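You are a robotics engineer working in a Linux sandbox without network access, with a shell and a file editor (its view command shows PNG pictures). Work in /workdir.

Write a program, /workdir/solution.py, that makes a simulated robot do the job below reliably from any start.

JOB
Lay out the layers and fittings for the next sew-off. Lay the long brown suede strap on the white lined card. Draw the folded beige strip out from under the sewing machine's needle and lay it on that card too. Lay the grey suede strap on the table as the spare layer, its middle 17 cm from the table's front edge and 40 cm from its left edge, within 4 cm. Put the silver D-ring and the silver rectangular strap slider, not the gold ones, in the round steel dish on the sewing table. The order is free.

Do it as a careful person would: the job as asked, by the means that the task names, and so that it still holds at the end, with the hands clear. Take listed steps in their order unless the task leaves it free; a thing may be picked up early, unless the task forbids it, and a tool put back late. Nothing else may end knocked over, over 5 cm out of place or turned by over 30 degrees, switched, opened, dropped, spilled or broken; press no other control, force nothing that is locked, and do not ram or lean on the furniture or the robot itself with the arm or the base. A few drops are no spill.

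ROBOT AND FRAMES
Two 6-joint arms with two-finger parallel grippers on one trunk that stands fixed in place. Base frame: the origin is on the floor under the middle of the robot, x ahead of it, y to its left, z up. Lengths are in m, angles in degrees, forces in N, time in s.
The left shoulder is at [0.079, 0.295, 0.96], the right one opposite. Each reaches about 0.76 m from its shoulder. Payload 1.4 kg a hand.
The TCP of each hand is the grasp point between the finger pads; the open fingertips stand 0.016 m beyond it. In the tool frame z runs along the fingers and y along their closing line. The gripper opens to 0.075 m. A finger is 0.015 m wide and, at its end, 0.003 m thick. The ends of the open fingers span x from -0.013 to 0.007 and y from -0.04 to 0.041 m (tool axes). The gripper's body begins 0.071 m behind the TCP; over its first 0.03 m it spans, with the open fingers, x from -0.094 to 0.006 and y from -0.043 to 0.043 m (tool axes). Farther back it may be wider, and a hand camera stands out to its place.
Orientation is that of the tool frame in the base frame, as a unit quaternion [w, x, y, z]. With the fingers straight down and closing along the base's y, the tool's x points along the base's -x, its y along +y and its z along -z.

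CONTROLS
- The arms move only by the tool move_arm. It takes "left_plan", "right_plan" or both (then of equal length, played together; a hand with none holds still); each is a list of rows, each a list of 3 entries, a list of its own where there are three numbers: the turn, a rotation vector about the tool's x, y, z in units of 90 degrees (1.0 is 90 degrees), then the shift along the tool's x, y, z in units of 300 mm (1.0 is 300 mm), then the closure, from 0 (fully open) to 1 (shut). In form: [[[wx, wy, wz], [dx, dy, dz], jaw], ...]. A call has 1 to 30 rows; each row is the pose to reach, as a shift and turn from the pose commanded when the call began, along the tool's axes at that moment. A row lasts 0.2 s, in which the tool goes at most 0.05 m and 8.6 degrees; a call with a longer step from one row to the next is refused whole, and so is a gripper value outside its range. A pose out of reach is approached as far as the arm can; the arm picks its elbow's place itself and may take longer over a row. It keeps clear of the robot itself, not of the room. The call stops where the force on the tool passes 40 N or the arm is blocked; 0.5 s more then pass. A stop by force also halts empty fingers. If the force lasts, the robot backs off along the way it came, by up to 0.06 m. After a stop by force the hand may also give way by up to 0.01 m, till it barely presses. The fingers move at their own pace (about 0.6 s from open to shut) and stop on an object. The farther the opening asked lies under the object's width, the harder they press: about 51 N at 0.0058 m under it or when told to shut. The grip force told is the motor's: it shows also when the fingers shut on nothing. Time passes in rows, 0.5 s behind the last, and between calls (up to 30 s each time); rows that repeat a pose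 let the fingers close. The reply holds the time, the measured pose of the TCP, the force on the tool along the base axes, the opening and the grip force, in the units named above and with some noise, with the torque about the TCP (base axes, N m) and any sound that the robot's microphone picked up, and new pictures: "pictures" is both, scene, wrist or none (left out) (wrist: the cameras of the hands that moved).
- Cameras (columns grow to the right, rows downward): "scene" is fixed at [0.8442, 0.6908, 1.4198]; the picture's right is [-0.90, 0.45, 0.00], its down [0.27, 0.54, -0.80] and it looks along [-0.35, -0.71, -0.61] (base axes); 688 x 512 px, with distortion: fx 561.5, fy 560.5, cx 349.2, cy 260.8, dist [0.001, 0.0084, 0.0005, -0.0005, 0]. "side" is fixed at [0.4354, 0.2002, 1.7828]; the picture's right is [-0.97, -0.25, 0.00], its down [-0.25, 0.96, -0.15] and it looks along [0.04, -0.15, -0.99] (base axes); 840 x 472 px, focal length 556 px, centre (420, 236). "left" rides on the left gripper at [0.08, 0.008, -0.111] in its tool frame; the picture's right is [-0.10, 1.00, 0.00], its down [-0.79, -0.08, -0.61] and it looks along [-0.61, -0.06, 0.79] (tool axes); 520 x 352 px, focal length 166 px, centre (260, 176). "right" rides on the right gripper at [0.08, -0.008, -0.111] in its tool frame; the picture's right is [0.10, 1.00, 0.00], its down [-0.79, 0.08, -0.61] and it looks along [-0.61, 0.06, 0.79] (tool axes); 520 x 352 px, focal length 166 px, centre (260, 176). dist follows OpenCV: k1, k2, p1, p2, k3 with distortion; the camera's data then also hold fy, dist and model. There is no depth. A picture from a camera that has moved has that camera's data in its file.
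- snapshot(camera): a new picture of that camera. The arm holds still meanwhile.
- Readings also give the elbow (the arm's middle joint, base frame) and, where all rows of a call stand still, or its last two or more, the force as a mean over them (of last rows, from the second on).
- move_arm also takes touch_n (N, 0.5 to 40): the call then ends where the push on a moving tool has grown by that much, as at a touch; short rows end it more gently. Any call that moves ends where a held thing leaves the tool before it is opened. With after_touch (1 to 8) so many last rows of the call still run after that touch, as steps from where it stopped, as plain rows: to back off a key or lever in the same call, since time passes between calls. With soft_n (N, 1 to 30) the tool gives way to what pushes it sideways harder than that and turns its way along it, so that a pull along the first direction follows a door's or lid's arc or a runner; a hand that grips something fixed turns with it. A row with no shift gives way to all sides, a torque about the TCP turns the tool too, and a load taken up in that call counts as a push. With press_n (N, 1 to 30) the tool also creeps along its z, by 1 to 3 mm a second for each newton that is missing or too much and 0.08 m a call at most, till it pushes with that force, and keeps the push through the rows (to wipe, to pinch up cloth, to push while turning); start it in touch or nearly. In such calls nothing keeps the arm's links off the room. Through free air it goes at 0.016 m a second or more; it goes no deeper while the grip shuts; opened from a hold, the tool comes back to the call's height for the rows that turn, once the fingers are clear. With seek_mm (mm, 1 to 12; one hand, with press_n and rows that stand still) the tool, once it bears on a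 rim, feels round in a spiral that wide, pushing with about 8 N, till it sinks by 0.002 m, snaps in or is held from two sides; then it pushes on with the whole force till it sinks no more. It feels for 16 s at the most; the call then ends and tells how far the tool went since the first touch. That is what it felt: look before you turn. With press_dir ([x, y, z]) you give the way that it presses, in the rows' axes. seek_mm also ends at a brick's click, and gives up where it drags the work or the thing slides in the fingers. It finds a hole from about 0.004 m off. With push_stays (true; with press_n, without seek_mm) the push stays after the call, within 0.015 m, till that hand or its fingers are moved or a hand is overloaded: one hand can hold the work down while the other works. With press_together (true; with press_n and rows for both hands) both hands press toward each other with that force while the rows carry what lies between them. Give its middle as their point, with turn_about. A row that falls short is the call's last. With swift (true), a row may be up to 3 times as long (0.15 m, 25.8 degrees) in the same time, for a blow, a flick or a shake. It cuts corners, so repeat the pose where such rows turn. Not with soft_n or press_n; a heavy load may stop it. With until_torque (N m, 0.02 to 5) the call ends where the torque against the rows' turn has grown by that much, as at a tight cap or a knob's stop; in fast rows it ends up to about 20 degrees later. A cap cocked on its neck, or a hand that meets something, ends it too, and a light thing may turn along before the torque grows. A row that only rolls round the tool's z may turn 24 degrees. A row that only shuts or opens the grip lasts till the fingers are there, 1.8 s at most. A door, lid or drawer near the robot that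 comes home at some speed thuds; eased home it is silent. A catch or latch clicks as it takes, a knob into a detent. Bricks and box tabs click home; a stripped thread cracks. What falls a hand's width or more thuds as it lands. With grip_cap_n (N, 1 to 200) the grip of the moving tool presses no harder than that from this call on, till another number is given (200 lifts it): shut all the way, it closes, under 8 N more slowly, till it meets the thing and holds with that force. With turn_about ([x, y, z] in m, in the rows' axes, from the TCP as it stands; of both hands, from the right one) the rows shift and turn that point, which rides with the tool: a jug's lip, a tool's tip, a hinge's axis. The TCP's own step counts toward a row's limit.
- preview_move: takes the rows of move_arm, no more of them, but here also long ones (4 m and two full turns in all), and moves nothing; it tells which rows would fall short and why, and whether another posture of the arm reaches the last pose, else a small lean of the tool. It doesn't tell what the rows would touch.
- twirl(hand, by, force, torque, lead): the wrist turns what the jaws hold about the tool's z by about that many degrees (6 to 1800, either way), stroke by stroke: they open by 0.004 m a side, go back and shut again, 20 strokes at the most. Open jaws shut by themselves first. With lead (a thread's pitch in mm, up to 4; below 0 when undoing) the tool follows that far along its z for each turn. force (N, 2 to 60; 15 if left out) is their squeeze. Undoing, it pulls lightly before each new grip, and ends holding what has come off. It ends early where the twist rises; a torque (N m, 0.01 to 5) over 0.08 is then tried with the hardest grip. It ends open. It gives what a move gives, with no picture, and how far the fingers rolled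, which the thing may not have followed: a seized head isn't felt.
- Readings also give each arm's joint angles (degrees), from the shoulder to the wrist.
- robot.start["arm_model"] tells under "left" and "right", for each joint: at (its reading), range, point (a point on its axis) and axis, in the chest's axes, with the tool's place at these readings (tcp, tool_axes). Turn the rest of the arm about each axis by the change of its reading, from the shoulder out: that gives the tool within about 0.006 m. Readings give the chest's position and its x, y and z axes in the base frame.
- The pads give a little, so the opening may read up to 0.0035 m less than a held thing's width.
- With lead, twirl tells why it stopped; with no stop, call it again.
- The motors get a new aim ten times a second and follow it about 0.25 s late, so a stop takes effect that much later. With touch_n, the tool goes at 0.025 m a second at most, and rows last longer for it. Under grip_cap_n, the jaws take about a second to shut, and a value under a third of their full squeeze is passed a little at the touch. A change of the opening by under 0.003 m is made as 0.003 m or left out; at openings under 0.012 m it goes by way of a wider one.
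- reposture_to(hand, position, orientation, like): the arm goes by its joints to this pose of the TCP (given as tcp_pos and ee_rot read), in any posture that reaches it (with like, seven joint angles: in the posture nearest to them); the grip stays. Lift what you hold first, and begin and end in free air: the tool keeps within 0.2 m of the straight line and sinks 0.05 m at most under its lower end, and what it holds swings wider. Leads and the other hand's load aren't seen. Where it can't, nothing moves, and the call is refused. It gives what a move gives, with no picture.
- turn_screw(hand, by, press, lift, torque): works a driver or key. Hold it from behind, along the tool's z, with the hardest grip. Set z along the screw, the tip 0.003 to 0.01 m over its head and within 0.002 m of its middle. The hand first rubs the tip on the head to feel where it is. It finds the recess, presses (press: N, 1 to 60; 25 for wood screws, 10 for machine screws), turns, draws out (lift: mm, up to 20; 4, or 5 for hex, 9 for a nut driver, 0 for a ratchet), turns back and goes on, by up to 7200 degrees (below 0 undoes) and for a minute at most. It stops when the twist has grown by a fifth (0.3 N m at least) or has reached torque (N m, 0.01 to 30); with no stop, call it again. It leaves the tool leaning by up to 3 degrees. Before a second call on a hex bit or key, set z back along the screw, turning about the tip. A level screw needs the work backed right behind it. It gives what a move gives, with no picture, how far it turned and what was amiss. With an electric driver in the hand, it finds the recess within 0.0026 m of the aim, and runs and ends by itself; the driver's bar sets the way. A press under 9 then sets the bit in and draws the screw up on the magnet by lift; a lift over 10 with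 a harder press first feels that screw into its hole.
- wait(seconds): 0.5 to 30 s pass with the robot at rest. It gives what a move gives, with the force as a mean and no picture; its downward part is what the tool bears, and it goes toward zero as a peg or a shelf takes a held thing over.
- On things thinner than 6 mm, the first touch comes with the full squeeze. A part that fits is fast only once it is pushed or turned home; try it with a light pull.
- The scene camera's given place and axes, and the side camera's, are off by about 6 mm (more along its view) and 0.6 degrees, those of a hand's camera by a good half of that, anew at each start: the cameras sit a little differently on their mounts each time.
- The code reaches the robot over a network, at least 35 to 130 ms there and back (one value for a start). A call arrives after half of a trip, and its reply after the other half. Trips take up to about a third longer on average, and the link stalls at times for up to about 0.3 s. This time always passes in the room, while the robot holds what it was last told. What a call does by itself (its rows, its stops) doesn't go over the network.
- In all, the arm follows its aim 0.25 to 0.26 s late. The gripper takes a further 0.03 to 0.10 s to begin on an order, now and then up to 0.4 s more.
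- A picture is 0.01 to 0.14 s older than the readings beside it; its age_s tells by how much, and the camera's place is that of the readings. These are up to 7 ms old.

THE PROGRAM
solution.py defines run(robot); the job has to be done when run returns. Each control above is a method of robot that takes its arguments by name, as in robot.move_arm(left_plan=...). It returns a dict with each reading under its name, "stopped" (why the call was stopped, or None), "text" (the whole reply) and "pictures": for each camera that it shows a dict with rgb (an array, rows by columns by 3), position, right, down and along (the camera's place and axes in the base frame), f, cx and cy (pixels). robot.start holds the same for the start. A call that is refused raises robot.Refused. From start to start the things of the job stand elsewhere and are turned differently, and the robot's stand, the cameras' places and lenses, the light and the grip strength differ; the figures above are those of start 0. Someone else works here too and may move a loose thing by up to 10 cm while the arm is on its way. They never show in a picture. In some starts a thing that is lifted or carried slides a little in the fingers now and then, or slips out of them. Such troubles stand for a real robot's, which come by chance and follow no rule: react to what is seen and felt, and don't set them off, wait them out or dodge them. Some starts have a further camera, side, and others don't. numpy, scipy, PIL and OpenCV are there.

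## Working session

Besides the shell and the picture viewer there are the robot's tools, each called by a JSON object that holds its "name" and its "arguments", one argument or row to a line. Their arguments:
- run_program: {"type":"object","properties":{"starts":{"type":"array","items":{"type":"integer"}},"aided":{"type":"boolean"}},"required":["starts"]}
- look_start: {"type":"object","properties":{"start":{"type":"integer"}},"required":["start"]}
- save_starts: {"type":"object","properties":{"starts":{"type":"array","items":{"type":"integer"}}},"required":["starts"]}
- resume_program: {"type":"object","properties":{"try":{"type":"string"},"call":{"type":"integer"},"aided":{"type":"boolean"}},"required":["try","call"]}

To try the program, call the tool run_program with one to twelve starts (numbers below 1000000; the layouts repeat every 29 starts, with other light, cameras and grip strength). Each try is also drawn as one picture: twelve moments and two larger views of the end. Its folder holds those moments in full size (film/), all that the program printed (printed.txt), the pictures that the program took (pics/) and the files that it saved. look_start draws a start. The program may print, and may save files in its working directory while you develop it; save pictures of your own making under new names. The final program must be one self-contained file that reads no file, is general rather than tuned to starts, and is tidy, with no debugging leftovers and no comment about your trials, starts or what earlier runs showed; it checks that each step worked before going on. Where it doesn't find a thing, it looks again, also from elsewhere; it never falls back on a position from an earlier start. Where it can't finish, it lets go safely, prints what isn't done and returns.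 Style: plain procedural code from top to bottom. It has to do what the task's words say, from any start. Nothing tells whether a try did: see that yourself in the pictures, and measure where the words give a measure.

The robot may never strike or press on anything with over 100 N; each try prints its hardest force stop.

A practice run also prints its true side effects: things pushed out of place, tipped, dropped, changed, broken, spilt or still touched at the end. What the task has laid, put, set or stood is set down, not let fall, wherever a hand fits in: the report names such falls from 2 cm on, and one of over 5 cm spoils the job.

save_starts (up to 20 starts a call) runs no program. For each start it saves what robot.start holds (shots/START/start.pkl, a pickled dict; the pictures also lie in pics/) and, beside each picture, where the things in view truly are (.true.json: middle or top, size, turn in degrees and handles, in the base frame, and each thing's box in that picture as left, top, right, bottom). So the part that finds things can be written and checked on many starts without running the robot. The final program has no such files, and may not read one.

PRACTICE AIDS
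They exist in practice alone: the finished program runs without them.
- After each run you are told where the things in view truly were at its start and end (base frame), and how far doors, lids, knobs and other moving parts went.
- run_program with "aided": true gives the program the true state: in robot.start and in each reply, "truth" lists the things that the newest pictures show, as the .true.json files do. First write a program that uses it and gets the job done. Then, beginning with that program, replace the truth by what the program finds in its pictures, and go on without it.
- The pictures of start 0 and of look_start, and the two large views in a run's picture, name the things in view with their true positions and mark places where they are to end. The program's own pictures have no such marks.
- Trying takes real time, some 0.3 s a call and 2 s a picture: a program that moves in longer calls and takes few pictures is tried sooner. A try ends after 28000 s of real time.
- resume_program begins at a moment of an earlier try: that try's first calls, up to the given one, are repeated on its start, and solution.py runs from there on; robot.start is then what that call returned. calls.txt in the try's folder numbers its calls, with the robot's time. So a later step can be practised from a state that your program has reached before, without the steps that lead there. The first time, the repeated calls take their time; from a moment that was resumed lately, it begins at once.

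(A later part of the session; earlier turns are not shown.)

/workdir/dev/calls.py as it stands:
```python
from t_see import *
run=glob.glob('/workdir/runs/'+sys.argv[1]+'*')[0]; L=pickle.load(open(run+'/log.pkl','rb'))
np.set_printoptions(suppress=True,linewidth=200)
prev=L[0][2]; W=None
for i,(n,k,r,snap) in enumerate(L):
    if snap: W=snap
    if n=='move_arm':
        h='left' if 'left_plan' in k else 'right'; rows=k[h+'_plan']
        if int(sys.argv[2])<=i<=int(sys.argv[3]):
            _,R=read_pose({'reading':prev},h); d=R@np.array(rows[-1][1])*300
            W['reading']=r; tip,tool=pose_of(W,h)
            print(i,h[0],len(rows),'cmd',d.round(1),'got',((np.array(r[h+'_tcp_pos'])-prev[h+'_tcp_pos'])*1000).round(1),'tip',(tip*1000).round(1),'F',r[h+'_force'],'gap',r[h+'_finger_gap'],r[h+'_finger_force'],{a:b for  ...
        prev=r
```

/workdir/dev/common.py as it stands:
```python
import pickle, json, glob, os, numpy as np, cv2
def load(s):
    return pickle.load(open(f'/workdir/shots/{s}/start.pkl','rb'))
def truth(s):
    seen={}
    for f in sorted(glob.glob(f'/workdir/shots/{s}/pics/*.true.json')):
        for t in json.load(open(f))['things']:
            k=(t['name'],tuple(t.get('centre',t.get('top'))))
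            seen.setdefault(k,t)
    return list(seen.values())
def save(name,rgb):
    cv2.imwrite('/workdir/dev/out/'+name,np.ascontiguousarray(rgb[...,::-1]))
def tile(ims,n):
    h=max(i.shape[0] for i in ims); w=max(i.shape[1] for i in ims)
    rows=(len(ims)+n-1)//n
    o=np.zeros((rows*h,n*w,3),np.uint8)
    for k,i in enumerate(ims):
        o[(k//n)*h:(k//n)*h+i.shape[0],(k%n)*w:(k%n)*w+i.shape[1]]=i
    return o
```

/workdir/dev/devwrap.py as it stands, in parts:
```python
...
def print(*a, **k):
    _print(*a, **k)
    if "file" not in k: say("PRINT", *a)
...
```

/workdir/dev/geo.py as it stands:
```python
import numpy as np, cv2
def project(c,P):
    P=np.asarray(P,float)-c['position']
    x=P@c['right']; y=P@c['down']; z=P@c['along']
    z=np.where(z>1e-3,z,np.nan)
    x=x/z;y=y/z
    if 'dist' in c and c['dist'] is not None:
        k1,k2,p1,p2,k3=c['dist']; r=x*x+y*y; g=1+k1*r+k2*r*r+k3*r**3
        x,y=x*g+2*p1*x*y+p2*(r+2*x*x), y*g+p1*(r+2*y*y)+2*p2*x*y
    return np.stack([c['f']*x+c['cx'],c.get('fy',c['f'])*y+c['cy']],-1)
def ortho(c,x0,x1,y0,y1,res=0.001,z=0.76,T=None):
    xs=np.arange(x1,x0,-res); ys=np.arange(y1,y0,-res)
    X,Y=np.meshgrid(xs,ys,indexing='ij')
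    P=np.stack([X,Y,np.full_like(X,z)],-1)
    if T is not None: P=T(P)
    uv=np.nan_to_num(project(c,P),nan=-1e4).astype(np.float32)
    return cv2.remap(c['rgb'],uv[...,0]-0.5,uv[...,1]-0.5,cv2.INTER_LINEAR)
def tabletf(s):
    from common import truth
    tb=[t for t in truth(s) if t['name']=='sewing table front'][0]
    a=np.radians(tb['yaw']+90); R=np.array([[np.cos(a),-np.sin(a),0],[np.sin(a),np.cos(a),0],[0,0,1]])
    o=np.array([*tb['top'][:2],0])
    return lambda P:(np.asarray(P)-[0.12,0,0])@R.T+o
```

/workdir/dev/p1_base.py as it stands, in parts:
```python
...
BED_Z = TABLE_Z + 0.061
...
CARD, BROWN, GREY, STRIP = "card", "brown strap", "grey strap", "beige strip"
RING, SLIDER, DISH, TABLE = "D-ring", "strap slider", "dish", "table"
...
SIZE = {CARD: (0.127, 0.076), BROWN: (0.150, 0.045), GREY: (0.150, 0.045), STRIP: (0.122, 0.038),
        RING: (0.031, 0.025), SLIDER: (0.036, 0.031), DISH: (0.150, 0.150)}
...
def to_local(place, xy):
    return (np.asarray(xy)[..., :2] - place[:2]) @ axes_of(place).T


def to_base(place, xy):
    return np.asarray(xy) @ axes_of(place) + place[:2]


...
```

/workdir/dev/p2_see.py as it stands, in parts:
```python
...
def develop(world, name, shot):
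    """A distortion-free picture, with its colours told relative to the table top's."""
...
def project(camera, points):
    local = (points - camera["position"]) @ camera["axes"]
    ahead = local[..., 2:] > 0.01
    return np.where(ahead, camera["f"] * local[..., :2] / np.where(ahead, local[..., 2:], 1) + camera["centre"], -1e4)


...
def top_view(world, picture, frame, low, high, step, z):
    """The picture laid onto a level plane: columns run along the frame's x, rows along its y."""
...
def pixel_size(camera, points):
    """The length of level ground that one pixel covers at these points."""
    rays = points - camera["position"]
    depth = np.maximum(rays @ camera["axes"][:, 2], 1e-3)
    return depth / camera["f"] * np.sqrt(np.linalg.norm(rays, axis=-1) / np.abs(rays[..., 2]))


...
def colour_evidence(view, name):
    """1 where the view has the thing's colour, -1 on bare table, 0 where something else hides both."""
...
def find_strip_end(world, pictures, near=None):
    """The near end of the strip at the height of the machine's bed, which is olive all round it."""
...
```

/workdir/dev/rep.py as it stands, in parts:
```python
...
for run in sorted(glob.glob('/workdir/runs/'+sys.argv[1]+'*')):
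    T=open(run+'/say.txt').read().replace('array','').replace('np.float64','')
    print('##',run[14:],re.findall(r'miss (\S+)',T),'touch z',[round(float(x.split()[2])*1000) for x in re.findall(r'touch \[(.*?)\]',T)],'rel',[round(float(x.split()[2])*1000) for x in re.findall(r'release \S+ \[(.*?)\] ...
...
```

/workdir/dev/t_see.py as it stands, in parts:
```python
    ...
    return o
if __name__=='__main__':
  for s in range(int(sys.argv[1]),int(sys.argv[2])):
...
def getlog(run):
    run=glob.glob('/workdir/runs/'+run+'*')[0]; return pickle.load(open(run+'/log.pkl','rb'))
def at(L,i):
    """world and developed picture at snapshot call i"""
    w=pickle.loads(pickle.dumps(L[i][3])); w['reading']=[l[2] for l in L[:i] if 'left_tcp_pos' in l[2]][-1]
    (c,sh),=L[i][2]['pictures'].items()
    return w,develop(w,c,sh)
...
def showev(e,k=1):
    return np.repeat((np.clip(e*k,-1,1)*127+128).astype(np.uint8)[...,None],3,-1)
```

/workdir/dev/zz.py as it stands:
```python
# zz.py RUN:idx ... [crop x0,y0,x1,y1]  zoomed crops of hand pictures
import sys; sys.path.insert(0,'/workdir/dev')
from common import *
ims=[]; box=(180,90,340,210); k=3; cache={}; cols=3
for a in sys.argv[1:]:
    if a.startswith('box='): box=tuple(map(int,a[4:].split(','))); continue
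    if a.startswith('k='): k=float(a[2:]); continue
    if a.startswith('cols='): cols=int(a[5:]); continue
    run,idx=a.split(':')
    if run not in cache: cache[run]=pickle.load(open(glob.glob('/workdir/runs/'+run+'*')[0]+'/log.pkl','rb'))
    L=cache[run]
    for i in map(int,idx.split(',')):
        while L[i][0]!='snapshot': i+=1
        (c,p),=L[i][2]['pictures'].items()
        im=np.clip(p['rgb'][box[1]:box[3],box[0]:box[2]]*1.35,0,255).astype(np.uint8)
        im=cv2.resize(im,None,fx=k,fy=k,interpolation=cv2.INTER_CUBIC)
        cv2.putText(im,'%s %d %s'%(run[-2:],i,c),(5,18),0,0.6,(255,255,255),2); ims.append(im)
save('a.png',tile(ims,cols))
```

```bash
cd /workdir/dev; cat > gaps.py <<'EOF'
from t_see import *
for run in sorted(sum([glob.glob('/workdir/runs/'+a+'*') for a in sys.argv[1:]],[])):
    L=pickle.load(open(run+'/log.pkl','rb'))
    for i,(n,k,r,s) in enumerate(L):
        if k.get('grip_cap_n',200)<100:
            h='left' if 'left_plan' in k else 'right'; o=[]
            for n2,k2,r2,s2 in L[i:]:
                if k2.get('grip_cap_n')==200: break
                if h+'_finger_gap' in r2: o.append('%.1f/%.0f'%(r2[h+'_finger_gap']*1000,r2[h+'_finger_force']))
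            print(run[14:],i,h[0],' '.join(o[:7]),'..',o[-1]); break
EOF
python3 gaps.py 014 016;  python3 zz.py box=170,60,350,220 k=1.45 cols=5 016_start142:126 016_start120:126 016_start123:126 016_start124:126 016_start128:126 016_start132:126 016_start133:126 016_start135:135 016_start144:126 014_start92:186
```

```text
014_start104 180 r 38.4/4 35.5/5 35.3/5 35.0/4 12.2/3 3.6/9 3.6/8 .. 3.4/8
014_start89 180 r 38.2/3 38.2/4 38.2/4 34.8/4 34.8/4 34.8/4 34.8/4 .. 35.0/5
014_start91 184 l 34.4/4 34.4/4 34.4/4 34.4/4 34.4/4 34.4/3 34.4/4 .. 34.4/4
014_start92 179 r 36.7/7 36.3/4 36.3/4 18.3/1 11.9/4 11.9/4 11.9/4 .. 2.4/27
014_start93 184 r 36.8/6 36.2/4 36.4/4 12.4/4 9.4/4 9.4/4 9.4/3 .. 3.4/7
014_start94 197 l 36.7/8 36.3/4 36.3/4 36.1/4 6.2/4 6.2/4 6.2/4 .. 3.3/10
016_start120 116 l 33.9/4 30.5/4 30.5/4 30.5/3 30.5/4 30.5/4 30.5/4 .. 30.5/4
016_start123 120 l 36.7/8 36.3/5 36.3/4 36.3/4 5.9/6 5.9/5 5.9/6 .. 5.5/4
016_start124 123 r 36.8/7 36.2/4 36.2/4 36.2/4 18.0/3 3.2/9 3.2/9 .. 3.4/9
016_start126 129 l 0.0/11 0.0/10 0.0/12 0.0/11 0.0/11 .. 0.0/11
016_start128 127 l 37.0/7 36.5/5 36.3/5 36.3/4 29.3/4 13.0/4 3.1/12 .. 3.3/7
016_start132 119 r 36.8/7 36.2/4 36.2/3 36.2/4 36.2/4 36.2/4 36.2/4 .. 36.2/5
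016_start133 129 r 36.8/7 36.5/5 36.5/4 20.8/3 6.7/3 6.7/4 2.2/27 .. 1.9/26
016_start135 133 l 36.9/7 36.4/5 36.4/4 26.9/3 3.2/8 3.2/8 3.2/8 .. 3.2/8
016_start142 119 l 36.8/7 36.5/4 36.5/5 6.4/4 1.7/30 1.7/30 1.7/30 .. 1.7/30
016_start144 120 r 38.3/3 35.1/4 35.1/4 35.1/4 8.1/3 3.2/12 3.5/7 .. 3.5/8
```

View /workdir/dev/out/a.png

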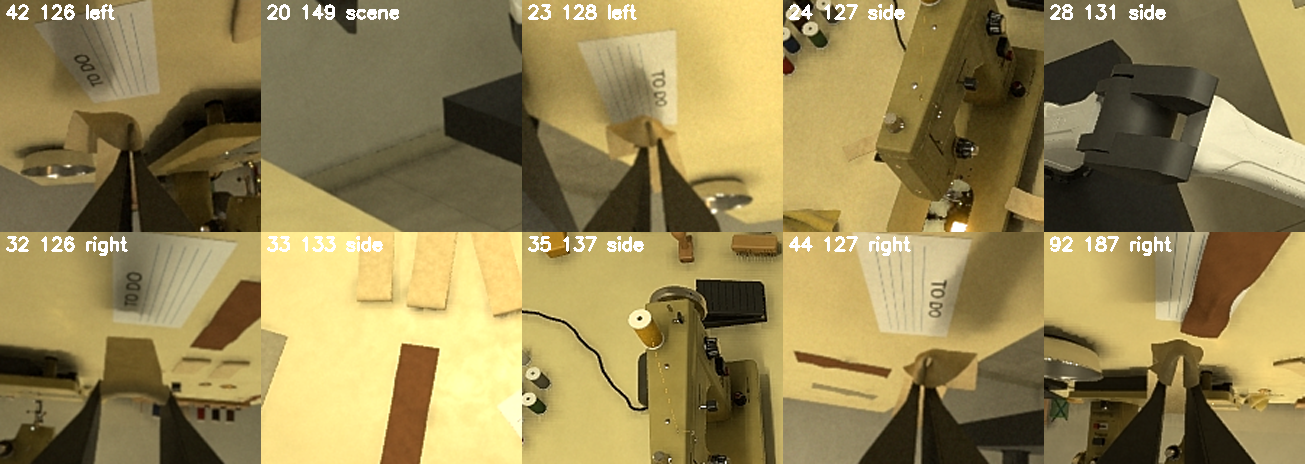

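```bash
cd /workdir; for r in runs/00[5-9]* runs/01[01]*; do echo -n "${r:5} : "; sed -n '/===== beige/,/===== final/p' $r/say.txt | grep -E ' (gap|release|touch|pinch) ' | head -5 | sed -E 's/^[0-9]+ //; s/pinch beige strip //; s/  +/ /g; s/cost [0-9.]+ //' | cut -c1-42 | tr '\n' '|'; echo; done
```

```text
005_start0 : 
006_start3 : 
007_start9 : 
008_start29 : right tilt 62 offset -0.045 -0.09038138096|touch [0.0035 0.0015 0.0044] 2|gap 0.004 8.2 [0.0098 0.0027 0.0167]|touch [0.0044 0.0019 0.0074] 3|release 0.0038 [0.0042 0.0028 0.0128]|
008_start32 : left tilt 62 offset -0.045 -0.091280268570|touch [ 0.0034 -0.0018 0.0031] 2|gap 0.0017 57.0 [ 0.0097 -0.0053 0.0151]|touch [ 0.0042 -0.0032 0.0061] 2|release 0.0017 [ 0.0063 -0.0045 0.0091]|
009_start33 : right tilt 68 offset -0.045 0.176365980300|touch [0.0009 0.0007 0.0038] 2|gap 0.0032 26.9 [0.0056 0.0016 0.0163]|touch [0.0027 0.0014 0.0044] 2|release 0.0029 [0.0038 0.0019 0.0087]|
009_start35 : right tilt 62 offset -0.045 -0.08749774597|touch [ 0.0022 0.0014 -0.0047] 1|gap 0.0035 8.9 [0.0092 0.0019 0.0061]|touch [ 0.001 0.002 -0.0075] 1|release 0.0032 [ 0.0022 0.0019 -0.0055]|
009_start36 : left tilt 64 offset -0.045 0.7863725237554|touch [0.0056 0.0009 0.0018] 1|gap 0.0017 53.3 [0.0121 0.0049 0.0124]|touch [ 0.0027 -0.0033 -0.0123] 1|release 0.0011 [ 0.0051 -0.0071 -0.0065]|
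009_start39 : right tilt 62 offset -0.045 -0.08396744761|touch [ 0.0027 0.0004 -0.0022] 1|gap 0.0018 55.0 [0.009 0.0019 0.0107]|touch [0.0014 0.0021 0.0011] 1|release 0.0016 [0.0014 0.0019 0.0025]|
009_start46 : right tilt 66 offset -0.045 0.083248235404|touch [ 0.0018 -0.0002 -0.0006] 1|gap 0.0028 18.5 [0.0091 0.0002 0.0124]|touch [ 0.0028 0.001 -0.0006] 1|release 0.0026 [0.0035 0.0015 0.0041]|
010_start46 : 
011_start60 : right tilt 68 offset -0.045 0.179961915277|touch [0.0019 0.001 0.0044] 2|gap 0.0012 59.7 [ 0.009 -0.0002 0.0154]|touch [ 0.003 0.0023 -0.0007] 1|release 0.0012 [0.0049 0.003 0.0036]|
011_start62 : left cost inf tilt 54 offset -0.045 -0.696|left cost inf tilt 54 offset -0.045 -0.696|left cost inf tilt 54 offset -0.045 -0.696|left cost inf tilt 54 offset -0.045 -0.696|left cost inf tilt 54 offset -0.045 -0.696|
011_start64 : right tilt 62 offset -0.045 -0.09309810963|touch [ 0.0011 0.0024 -0.0074] 1|gap 0.0028 9.1 [0.0081 0.0046 0.0044]|touch [ 0.0017 0.0012 -0.0022] 0|release 0.0028 [0.0026 0.0025 0.0054]|
011_start65 : left tilt 64 offset -0.045 0.7943783889364|touch [0.0025 0.002 0.0016] 1|gap 0.0037 7.4 [0.009 0.005 0.0118]|touch [ 0.0019 -0.0004 -0.0057] 0|release 0.0035 [ 0.0013 -0.0014 -0.0029]|
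011_start71 : left cost inf tilt 54 offset -0.045 -0.693|left cost inf tilt 54 offset -0.045 -0.693|left cost inf tilt 54 offset -0.045 -0.693|left cost inf tilt 54 offset -0.045 -0.693|left cost inf tilt 54 offset -0.045 -0.693|
011_start75 : right tilt 68 offset -0.045 0.173613548636|touch [0.001 0.0005 0.0006] 1|gap 0.0021 35.2 [0.0079 0.001 0.0128]|touch [ 0.0009 0.0014 -0.0025] 0|release 0.0016 [0.0014 0.0019 0.0005]|
```

```bash
cd /workdir/dev; cat > t_end5.py <<'EOF'
from t_see import *
L=getlog(sys.argv[1]); idx=[k for k,l in enumerate(L) if l[0]=='snapshot']
w,_=at(L,idx[12]); ims=[]
spot=to_base(w[TABLE],(0.36,-0.66))
for i in idx[:12]:
    w2,p=at(L,i); f=find_strip_end(w,[p],spot)
    v=top_view(w,p,w[TABLE],(0.26,-0.76),(0.46,-0.56),0.001,BED_Z+0.009)
    print(i,p['name'],to_local(w[TABLE],f['place']).round(3),round(float(f['score']),2),v['seen'].mean().round(2))
    if v['seen'].mean()>0.2:
        rgb=L[i][2]['pictures'][p['name']]['rgb']; px=project(v['camera'],v['points']).astype(np.float32)
        im=cv2.remap(rgb,px,None,cv2.INTER_LINEAR); cv2.putText(im,'%d %s'%(i,p['name']),(3,14),0,0.5,(255,255,255),1)
        ims.append(np.vstack([im,showev(colour_evidence(v,STRIP))]))
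save('a.png',tile(ims,7))
EOF
python3 t_end5.py 016_start126; for r in ../runs/01[46]*; do sed -n 2p $r/say.txt | cut -c1-80 | sed 's/  */ /g'; done
```

```text
4 left [ 0.444 -0.659] 0.24 0.33
7 left [ 0.23 -0.79] 0.0 0.0
10 left [ 0.358 -0.596] 0.01 0.26
13 left [ 0.36  -0.662] 0.59 0.88
16 left [ 0.363 -0.596] 0.07 0.71
20 right [ 0.358 -0.669] 0.51 0.98
23 right [ 0.23 -0.79] 0.02 0.0
26 right [ 0.354 -0.666] 0.56 0.75
29 right [ 0.238 -0.545] 0.01 0.24
32 right [ 0.363 -0.667] 0.52 0.81
34 scene [ 0.434 -0.667] 0.56 1.0
35 side [ 0.361 -0.665] 0.45 1.0
36 strip end [ 0.7388 -0.0499 -0.002 ] 0.6458081469209956 [ 0.362 -0.668] {'card
36 strip end [ 0.7353 -0.0486 -0.0027] 0.7172791549779758 [ 0.362 -0.664] {'card
36 strip end [0.7343 0.0046 0.0027] 0.7571416890970152 [ 0.36 -0.66] {'card': ar
36 strip end [ 0.683 -0.0958 -0.0016] 0.5845760175685573 [ 0.36 -0.668] {'card
36 strip end [ 0.6909 -0.0534 -0.0004] 0.6500692780523281 [ 0.36 -0.66] {'card':
36 strip end [0.4755 0.4114 0.7868] 0.5765199197834607 [ 0.356 -0.666] {'card': 
36 strip end [ 0.733 0.0025 -0.0011] 0.7741884842229191 [ 0.362 -0.662] {'card
36 strip end [0.4796 0.4173 0.7862] 0.47621197096544615 [ 0.354 -0.66 ] {'card':
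36 strip end [ 0.6752 -0.1047 -0.0018] 0.7124808717915715 [ 0.362 -0.664] {'card
36 strip end [ 0.6859 -0.0941 -0.0005] 0.302338151500592 [ 0.362 -0.668] {'card'
36 strip end [0.6851 0.0002 0.0035] 0.44973524631303957 [ 0.36 -0.662] {'card':
36 strip end [ 0.7415 -0.0988 -0.003 ] 0.5087972909500444 [ 0.364 -0.664] {'card
36 strip end [ 0.7333 -0.0535 -0.0058] 0.6481094509425144 [ 0.36 -0.662] {'card
36 strip end [0.6876 0.0082 0.0045] 0.7278340679769415 [ 0.36 -0.668] {'card': 
36 strip end [ 0.6856 -0.047 0.0043] 0.6992622739146984 [ 0.36 -0.662] {'card
36 strip end [ 0.6913 -0.0491 -0.0002] 0.6749019487673924 [ 0.362 -0.666] {'card
```

View /workdir/dev/out/a.png

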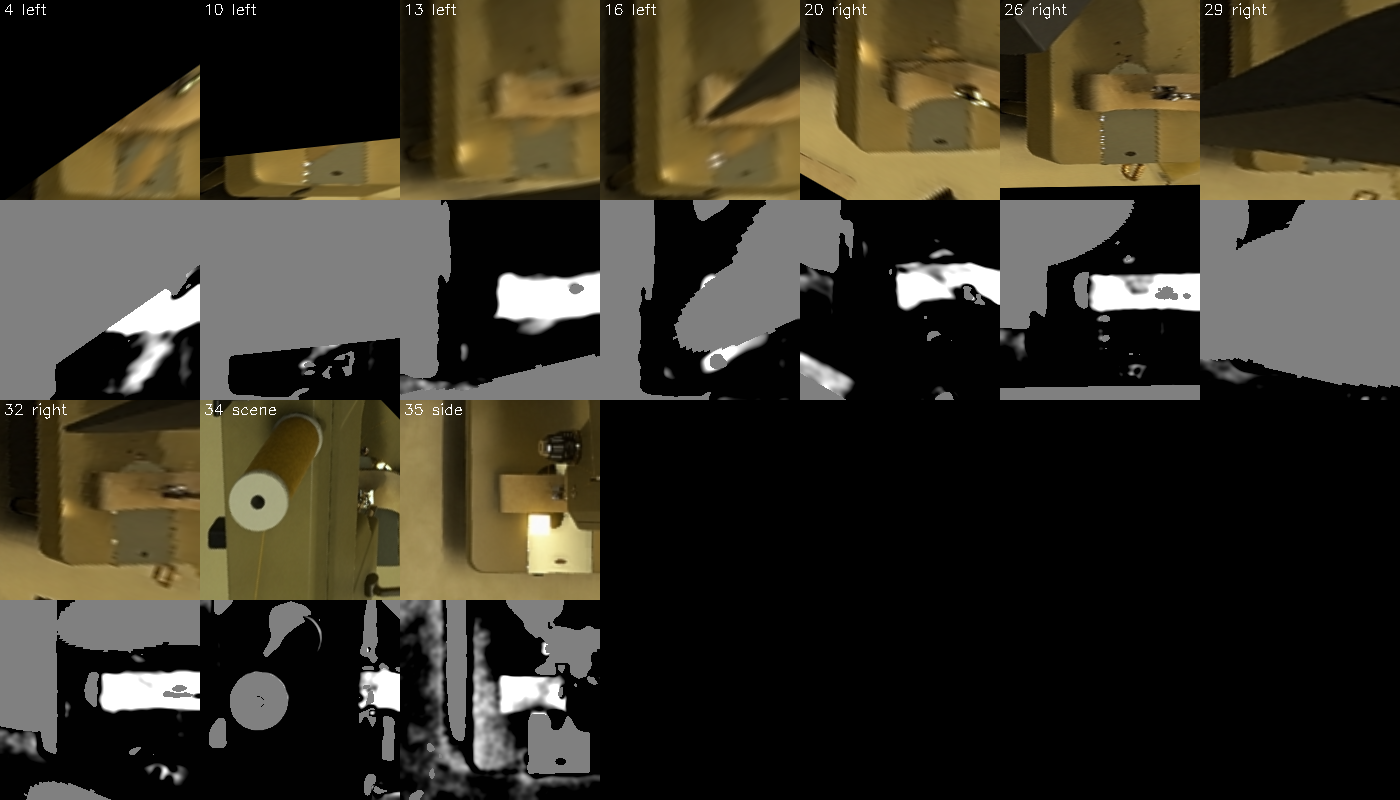

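```bash
cd /workdir/dev; cat > t_end6.py <<'EOF'
from t_see import *
import multiprocessing as mp
def fse(world,pictures,floor):
    middle, half = ((0.45, -0.76), (0.3, 0.7))
    step, suede, around, total = 0.002, 0, 0, 0.05
    for picture in pictures:
        view = top_view(world, picture, world[TABLE], np.subtract(middle, half), np.add(middle, half), step, BED_Z + 0.009)
        weight = view["seen"] * np.minimum(1, 0.002 / pixel_size(view["camera"], view["points"])) ** 2
        beige = np.maximum(colour_evidence(view, STRIP), 0) * np.clip(5 * view["colours"][..., 0] + 2.2, 0, 1)
        olive = np.clip((-0.05-cv2.blur(view["colours"], (3, 3))[..., 1])/0.1,0,1) if floor<0 else cv2.blur(view["colours"], (3, 3))[..., 1] < -0.15
        suede, total = suede + weight * beige, total + weight
        around = around + weight * (1 - beige) * np.maximum(olive, abs(floor))
    x, y = np.meshgrid(*[np.arange(-0.07, 0.0701, step)] * 2)
    lane = np.abs(y) < SIZE[STRIP][1] / 2
    inner, ahead = lane & (x >= 0) & (x < 0.04), lane & (x < -0.01)
    outer = (x > -0.018) & (x < 0.03) & (np.abs(y) < 0.04) & ~inner
    shares = [cv2.filter2D(image / total, -1, mask / mask.sum()) for image, mask in ((suede, inner), (around, outer), (suede, ahead))]
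    scores = shares[0] * shares[1] * (1 - shares[2]) ** 2
    cell = np.unravel_index(scores.argmax(), scores.shape); p=view['points'][cell]; s=scores[cell]
    scores[np.linalg.norm(view['points']-p,axis=-1)<0.06]=0
    c2=np.unravel_index(scores.argmax(), scores.shape)
    return '%s %.2f/%.2f@%s'%((to_local(world[TABLE],p)*1000).round().astype(int),s,scores[c2],(to_local(world[TABLE],view['points'][c2])*100).round().astype(int))
def one(run):
    cv2.setNumThreads(1)
    L=pickle.load(open(run+'/log.pkl','rb')); idx=[k for k,l in enumerate(L) if l[0]=='snapshot']
    n=[j for j,i in enumerate(idx) if 'offcuts' in L[i][3]][0]
    w,_=at(L,idx[n]); w0=dict(w); w0['reading']=L[0][2]
    P=[develop(w0,c,s) for c,s in L[0][2]['pictures'].items()]+[at(L,i)[1] for i in idx[:n]]
    P2=[p for p in P if p['name']!='side']
    return run[14:]+' '+' | '.join([fse(w,P,0),fse(w,P,-0.2),fse(w,P2,-0.2)])
if __name__=='__main__':
    for o in mp.Pool(4).map(one,sorted(sum([glob.glob('/workdir/runs/'+a+'*') for a in sys.argv[1:]],[]))): print(o)
EOF
nproc; python3 t_end6.py 011 014 016
```

```text
2
011_start60 [ 364 -666] 0.74/0.24@[ 70 -40] | [ 364 -666] 0.75/0.27@[ 70 -39] | [ 364 -666] 0.72/0.30@[ 53 -35]
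011_start62 [ 362 -664] 0.75/0.21@[ 69 -39] | [ 362 -664] 0.76/0.24@[ 69 -39] | [ 362 -666] 0.70/0.20@[ 45 -69]
011_start64 [ 360 -664] 0.61/0.28@[ 70 -38] | [ 360 -664] 0.65/0.31@[ 70 -38] | [ 356 -664] 0.59/0.12@[ 30 -54]
011_start65 [ 356 -668] 0.58/0.21@[ 70 -22] | [ 356 -668] 0.60/0.24@[ 69 -45] | [ 354 -668] 0.62/0.18@[ 68 -46]
011_start71 [ 362 -666] 0.74/0.21@[ 73 -22] | [ 362 -666] 0.75/0.24@[ 73 -22] | [ 362 -666] 0.71/0.22@[ 45 -68]
011_start75 [ 362 -664] 0.70/0.16@[ 67 -36] | [ 362 -664] 0.71/0.20@[ 67 -38] | [ 362 -664] 0.66/0.23@[ 46 -68]
014_start104 [ 362 -668] 0.65/0.16@[ 72 -23] | [ 362 -668] 0.68/0.19@[ 72 -23] | [ 362 -668] 0.69/0.25@[ 73 -50]
014_start89 [ 362 -664] 0.72/0.17@[ 46 -69] | [ 362 -664] 0.73/0.19@[ 68 -38] | [ 362 -666] 0.67/0.22@[ 46 -69]
014_start91 [ 360 -660] 0.76/0.16@[ 55 -39] | [ 360 -660] 0.77/0.20@[ 55 -39] | [ 360 -660] 0.73/0.20@[ 55 -39]
014_start92 [ 360 -668] 0.58/0.36@[ 73 -43] | [ 362 -668] 0.62/0.40@[ 73 -41] | [ 362 -668] 0.70/0.24@[ 45 -69]
014_start93 [ 360 -660] 0.65/0.22@[ 70 -40] | [ 360 -660] 0.67/0.26@[ 69 -42] | [ 356 -660] 0.62/0.16@[ 68 -43]
014_start94 [ 356 -666] 0.58/0.16@[ 73 -21] | [ 356 -666] 0.62/0.17@[ 73 -21] | [ 354 -666] 0.63/0.31@[ 70 -48]
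016_start120 [ 362 -662] 0.77/0.19@[ 55 -37] | [ 362 -662] 0.78/0.21@[ 55 -37] | [ 362 -662] 0.76/0.21@[ 55 -37]
016_start123 [ 354 -660] 0.48/0.16@[69 -7] | [ 358 -660] 0.53/0.20@[69 -7] | [ 356 -660] 0.60/0.17@[ 44 -67]
016_start124 [ 362 -664] 0.72/0.20@[ 70 -39] | [ 362 -664] 0.74/0.24@[ 69 -38] | [ 362 -664] 0.69/0.16@[ 45 -68]
016_start126 [ 362 -668] 0.30/0.24@[ 54 -36] | [ 362 -666] 0.34/0.27@[ 54 -35] | [ 438 -668] 0.28/0.27@[ 36 -67]
016_start128 [ 360 -662] 0.45/0.22@[ 33 -61] | [ 360 -662] 0.48/0.25@[ 68 -35] | [ 360 -662] 0.63/0.27@[ 68 -36]
016_start132 [ 362 -664] 0.49/0.24@[ 72 -36] | [ 362 -664] 0.56/0.30@[ 72 -36] | [ 362 -664] 0.65/0.30@[ 72 -36]
016_start133 [ 360 -662] 0.65/0.17@[ 55 -26] | [ 362 -662] 0.66/0.18@[ 55 -26] | [ 360 -662] 0.68/0.21@[ 45 -69]
016_start135 [ 360 -668] 0.73/0.17@[ 71 -39] | [ 360 -668] 0.74/0.20@[ 70 -39] | [ 360 -668] 0.69/0.19@[ 68 -47]
016_start142 [ 360 -662] 0.70/0.30@[ 55 -27] | [ 362 -662] 0.72/0.31@[ 55 -27] | [ 360 -662] 0.71/0.31@[ 55 -27]
016_start144 [ 362 -666] 0.68/0.24@[ 70 -39] | [ 362 -666] 0.73/0.29@[ 70 -39] | [ 362 -666] 0.69/0.29@[ 70 -47]
```

```bash
cd /workdir/dev; sed -n '/===== beige/,/===== brown/p' ../runs/016_start144/say.txt | sed 's/array//g; s/np.float64//g; s/  */ /g' | grep -v ' card' | cut -c1-100; python3 calls.py 016_start135 110 122 | cut -c1-150; python3 calls.py 016_start133 164 173 | cut -c1-150
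```

```text
109 ===== beige strip
111 strip end scene [ 0.6913 -0.0501 -0.0002] 0.7540502409041966 [ 0.362 -0.667]
111 pinch beige strip right cost 1.4 tilt 62 offset -0.050 -0.08749863711054195
120 touch [0.0018 0.0007 0.0016] 1
121 gap 0.0383 3.4 [0.0023 0.001 0.0022]
125 lay cost 1.5 tilt 40 heading 111
149 touch [ 0.0016 0.002 -0.0031] 1
150 release 0.0035 [-0.0003 0.0043 0.0006]
154 find scene beige strip (([ 0.427, -0.024, 2.618]), 0.82)
155 find side beige strip (([ 0.437, -0.021, 2.696]), 0.89)
159 find right beige strip (([ 0.436, -0.027, 2.696]), 0.77)
162 find right beige strip (([ 0.433, -0.025, 2.618]), 0.6)
165 find right beige strip (([ 0.433, -0.022, 2.67 ]), 0.9)
165 ===== beige strip
165 pinch beige strip right cost 1.2 tilt 5 offset -0.000 None
168 find right beige strip (([ 0.43 , -0.018, 2.749]), 0.58)
168 pinch beige strip right cost 1.2 tilt 5 offset -0.000 None
176 touch [0.0006 0.0012 0.0007] 1
177 gap 0.0365 4.0 [0.0003 0.0003 0.0012]
179 lay cost 0.1 tilt 5 heading 293
191 touch [-0.0004 0.0004 -0.0006] 1
195 release 0.0232 [-0.0002 0.0005 0.0064]
199 find scene beige strip (([0.445, 0.001, 1.937]), 0.83)
199 ===== brown strap
111 l 21 cmd [ 323.1 -457.1 -167.3] got [ 317.6 -456.7 -164.1] tip [624.3  12.7 848.9] F [-4.6, 4.0, 1.5] gap 0.075 0.0 {} 
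112 l 2 cmd [0. 0. 0.] got [ 1.2 -1.9  1.7] tip [625.5  11.  851.5] F [-2.1, 2.3, 0.9] gap 0.062 0.1 {'grip_cap_n': 200} 
113 l 10 cmd [75.4 -1.1 -7. ] got [77.5 -5.3  0.2] tip [701.9   6.9 852.1] F [-2.5, 1.4, 1.7] gap 0.062 0.1 {} 
114 l 2 cmd [ -1.2   2.2 -11.9] got [ -2.7   2.1 -18. ] tip [699.6   9.8 833.7] F [7.2, -4.9, -0.9] gap 0.062 0.1 {} 
115 l 1 cmd [ 1.  -0.5  6.1] got [-0.2  0.3 -2.5] tip [699.5  10.  832.2] F [-4.3, 2.9, -0.5] gap 0.062 0.0 {} 
116 l 1 cmd [ 1.1 -0.7  7.6] got [-0.4  0.4  0.5] tip [698.6   9.7 831.8] F [0.5, 0.2, -1.5] gap 0.062 0.1 {} 
117 l 1 cmd [ 2.1 -0.6  7.9] got [0.9 0.3 3.9] tip [699.8  10.2 836.9] F [5.8, -4.0, -2.7] gap 0.062 0.0 {} 
118 l 1 cmd [ 0.7 -0.8 -5.1] got [ 1.9 -0.9  2.6] tip [701.4   9.6 838.3] F [1.8, -1.3, -0.3] gap 0.062 0.1 {} 
119 l 1 cmd [-1.  -0.2 -5. ] got [ 0.2 -1.   0.7] tip [702.4   9.1 840.2] F [10.2, -7.0, -0.7] gap 0.062 0.1 {} 
120 l 1 cmd [-1.8  0.3 -4.7] got [ 0.2  0.9 -0.5] tip [702.    9.5 839. ] F [-5.5, 3.9, 1.6] gap 0.062 0.1 {} 
121 l 1 cmd [-1.4 -0.1 -4.9] got [ 0.1 -0.8  0.9] tip [702.4   8.2 840.7] F [3.2, -1.4, 1.1] gap 0.062 0.0 {} 
165 l 1 cmd [  3.9  -2.1 -14.9] got [  3.4  -3.2 -17. ] tip [550.7 206.3 802.5] F [-9.3, 2.7, 1.3] gap 0.0749 0.0 {} 
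166 l 2 cmd [0. 0. 0.] got [ 1.  -0.2  0.6] tip [552.4 206.2 803.7] F [-3.1, 1.0, 0.5] gap 0.0669 0.0 {'grip_cap_n': 200} 
167 l 4 cmd [ -0.2  -0.1 -25.8] got [  2.8  -0.8 -20.4] tip [554.5 204.9 782.6] F [0.0, 0.8, 2.4] gap 0.0669 0.0 {} 
168 l 1 cmd [-2.9  0.5 -8.7] got [ -5.4   0.  -10.1] tip [549.6 205.1 772.8] F [0.5, 0.2, 1.9] gap 0.0669 0.0 {} 
169 l 1 cmd [ 1.9  0.4 -5. ] got [-1.9  1.4 -7. ] tip [547.4 207.  765.6] F [-5.3, 2.0, 1.9] gap 0.0669 0.0 {} 
170 l 1 cmd [ 3.9 -1.3 -4.9] got [ 0.4 -0.2 -0.3] tip [547.6 206.8 765. ] F [-7.7, 2.3, 3.7] gap 0.0669 0.0 {} 
171 l 1 cmd [ 3.4 -1.1 -4.9] got [ 0.3 -0.3 -0.3] tip [547.9 206.  764.6] F [-10.4, 2.1, 8.3] gap 0.0669 0.0 {} 
172 l 2 cmd [0. 0. 0.] got [15.5 -3.2  1.9] tip [564.6 202.8 766.5] F [-4.8, 0.6, 4.7] gap 0.0 51.6 {'grip_cap_n': 200} 
```

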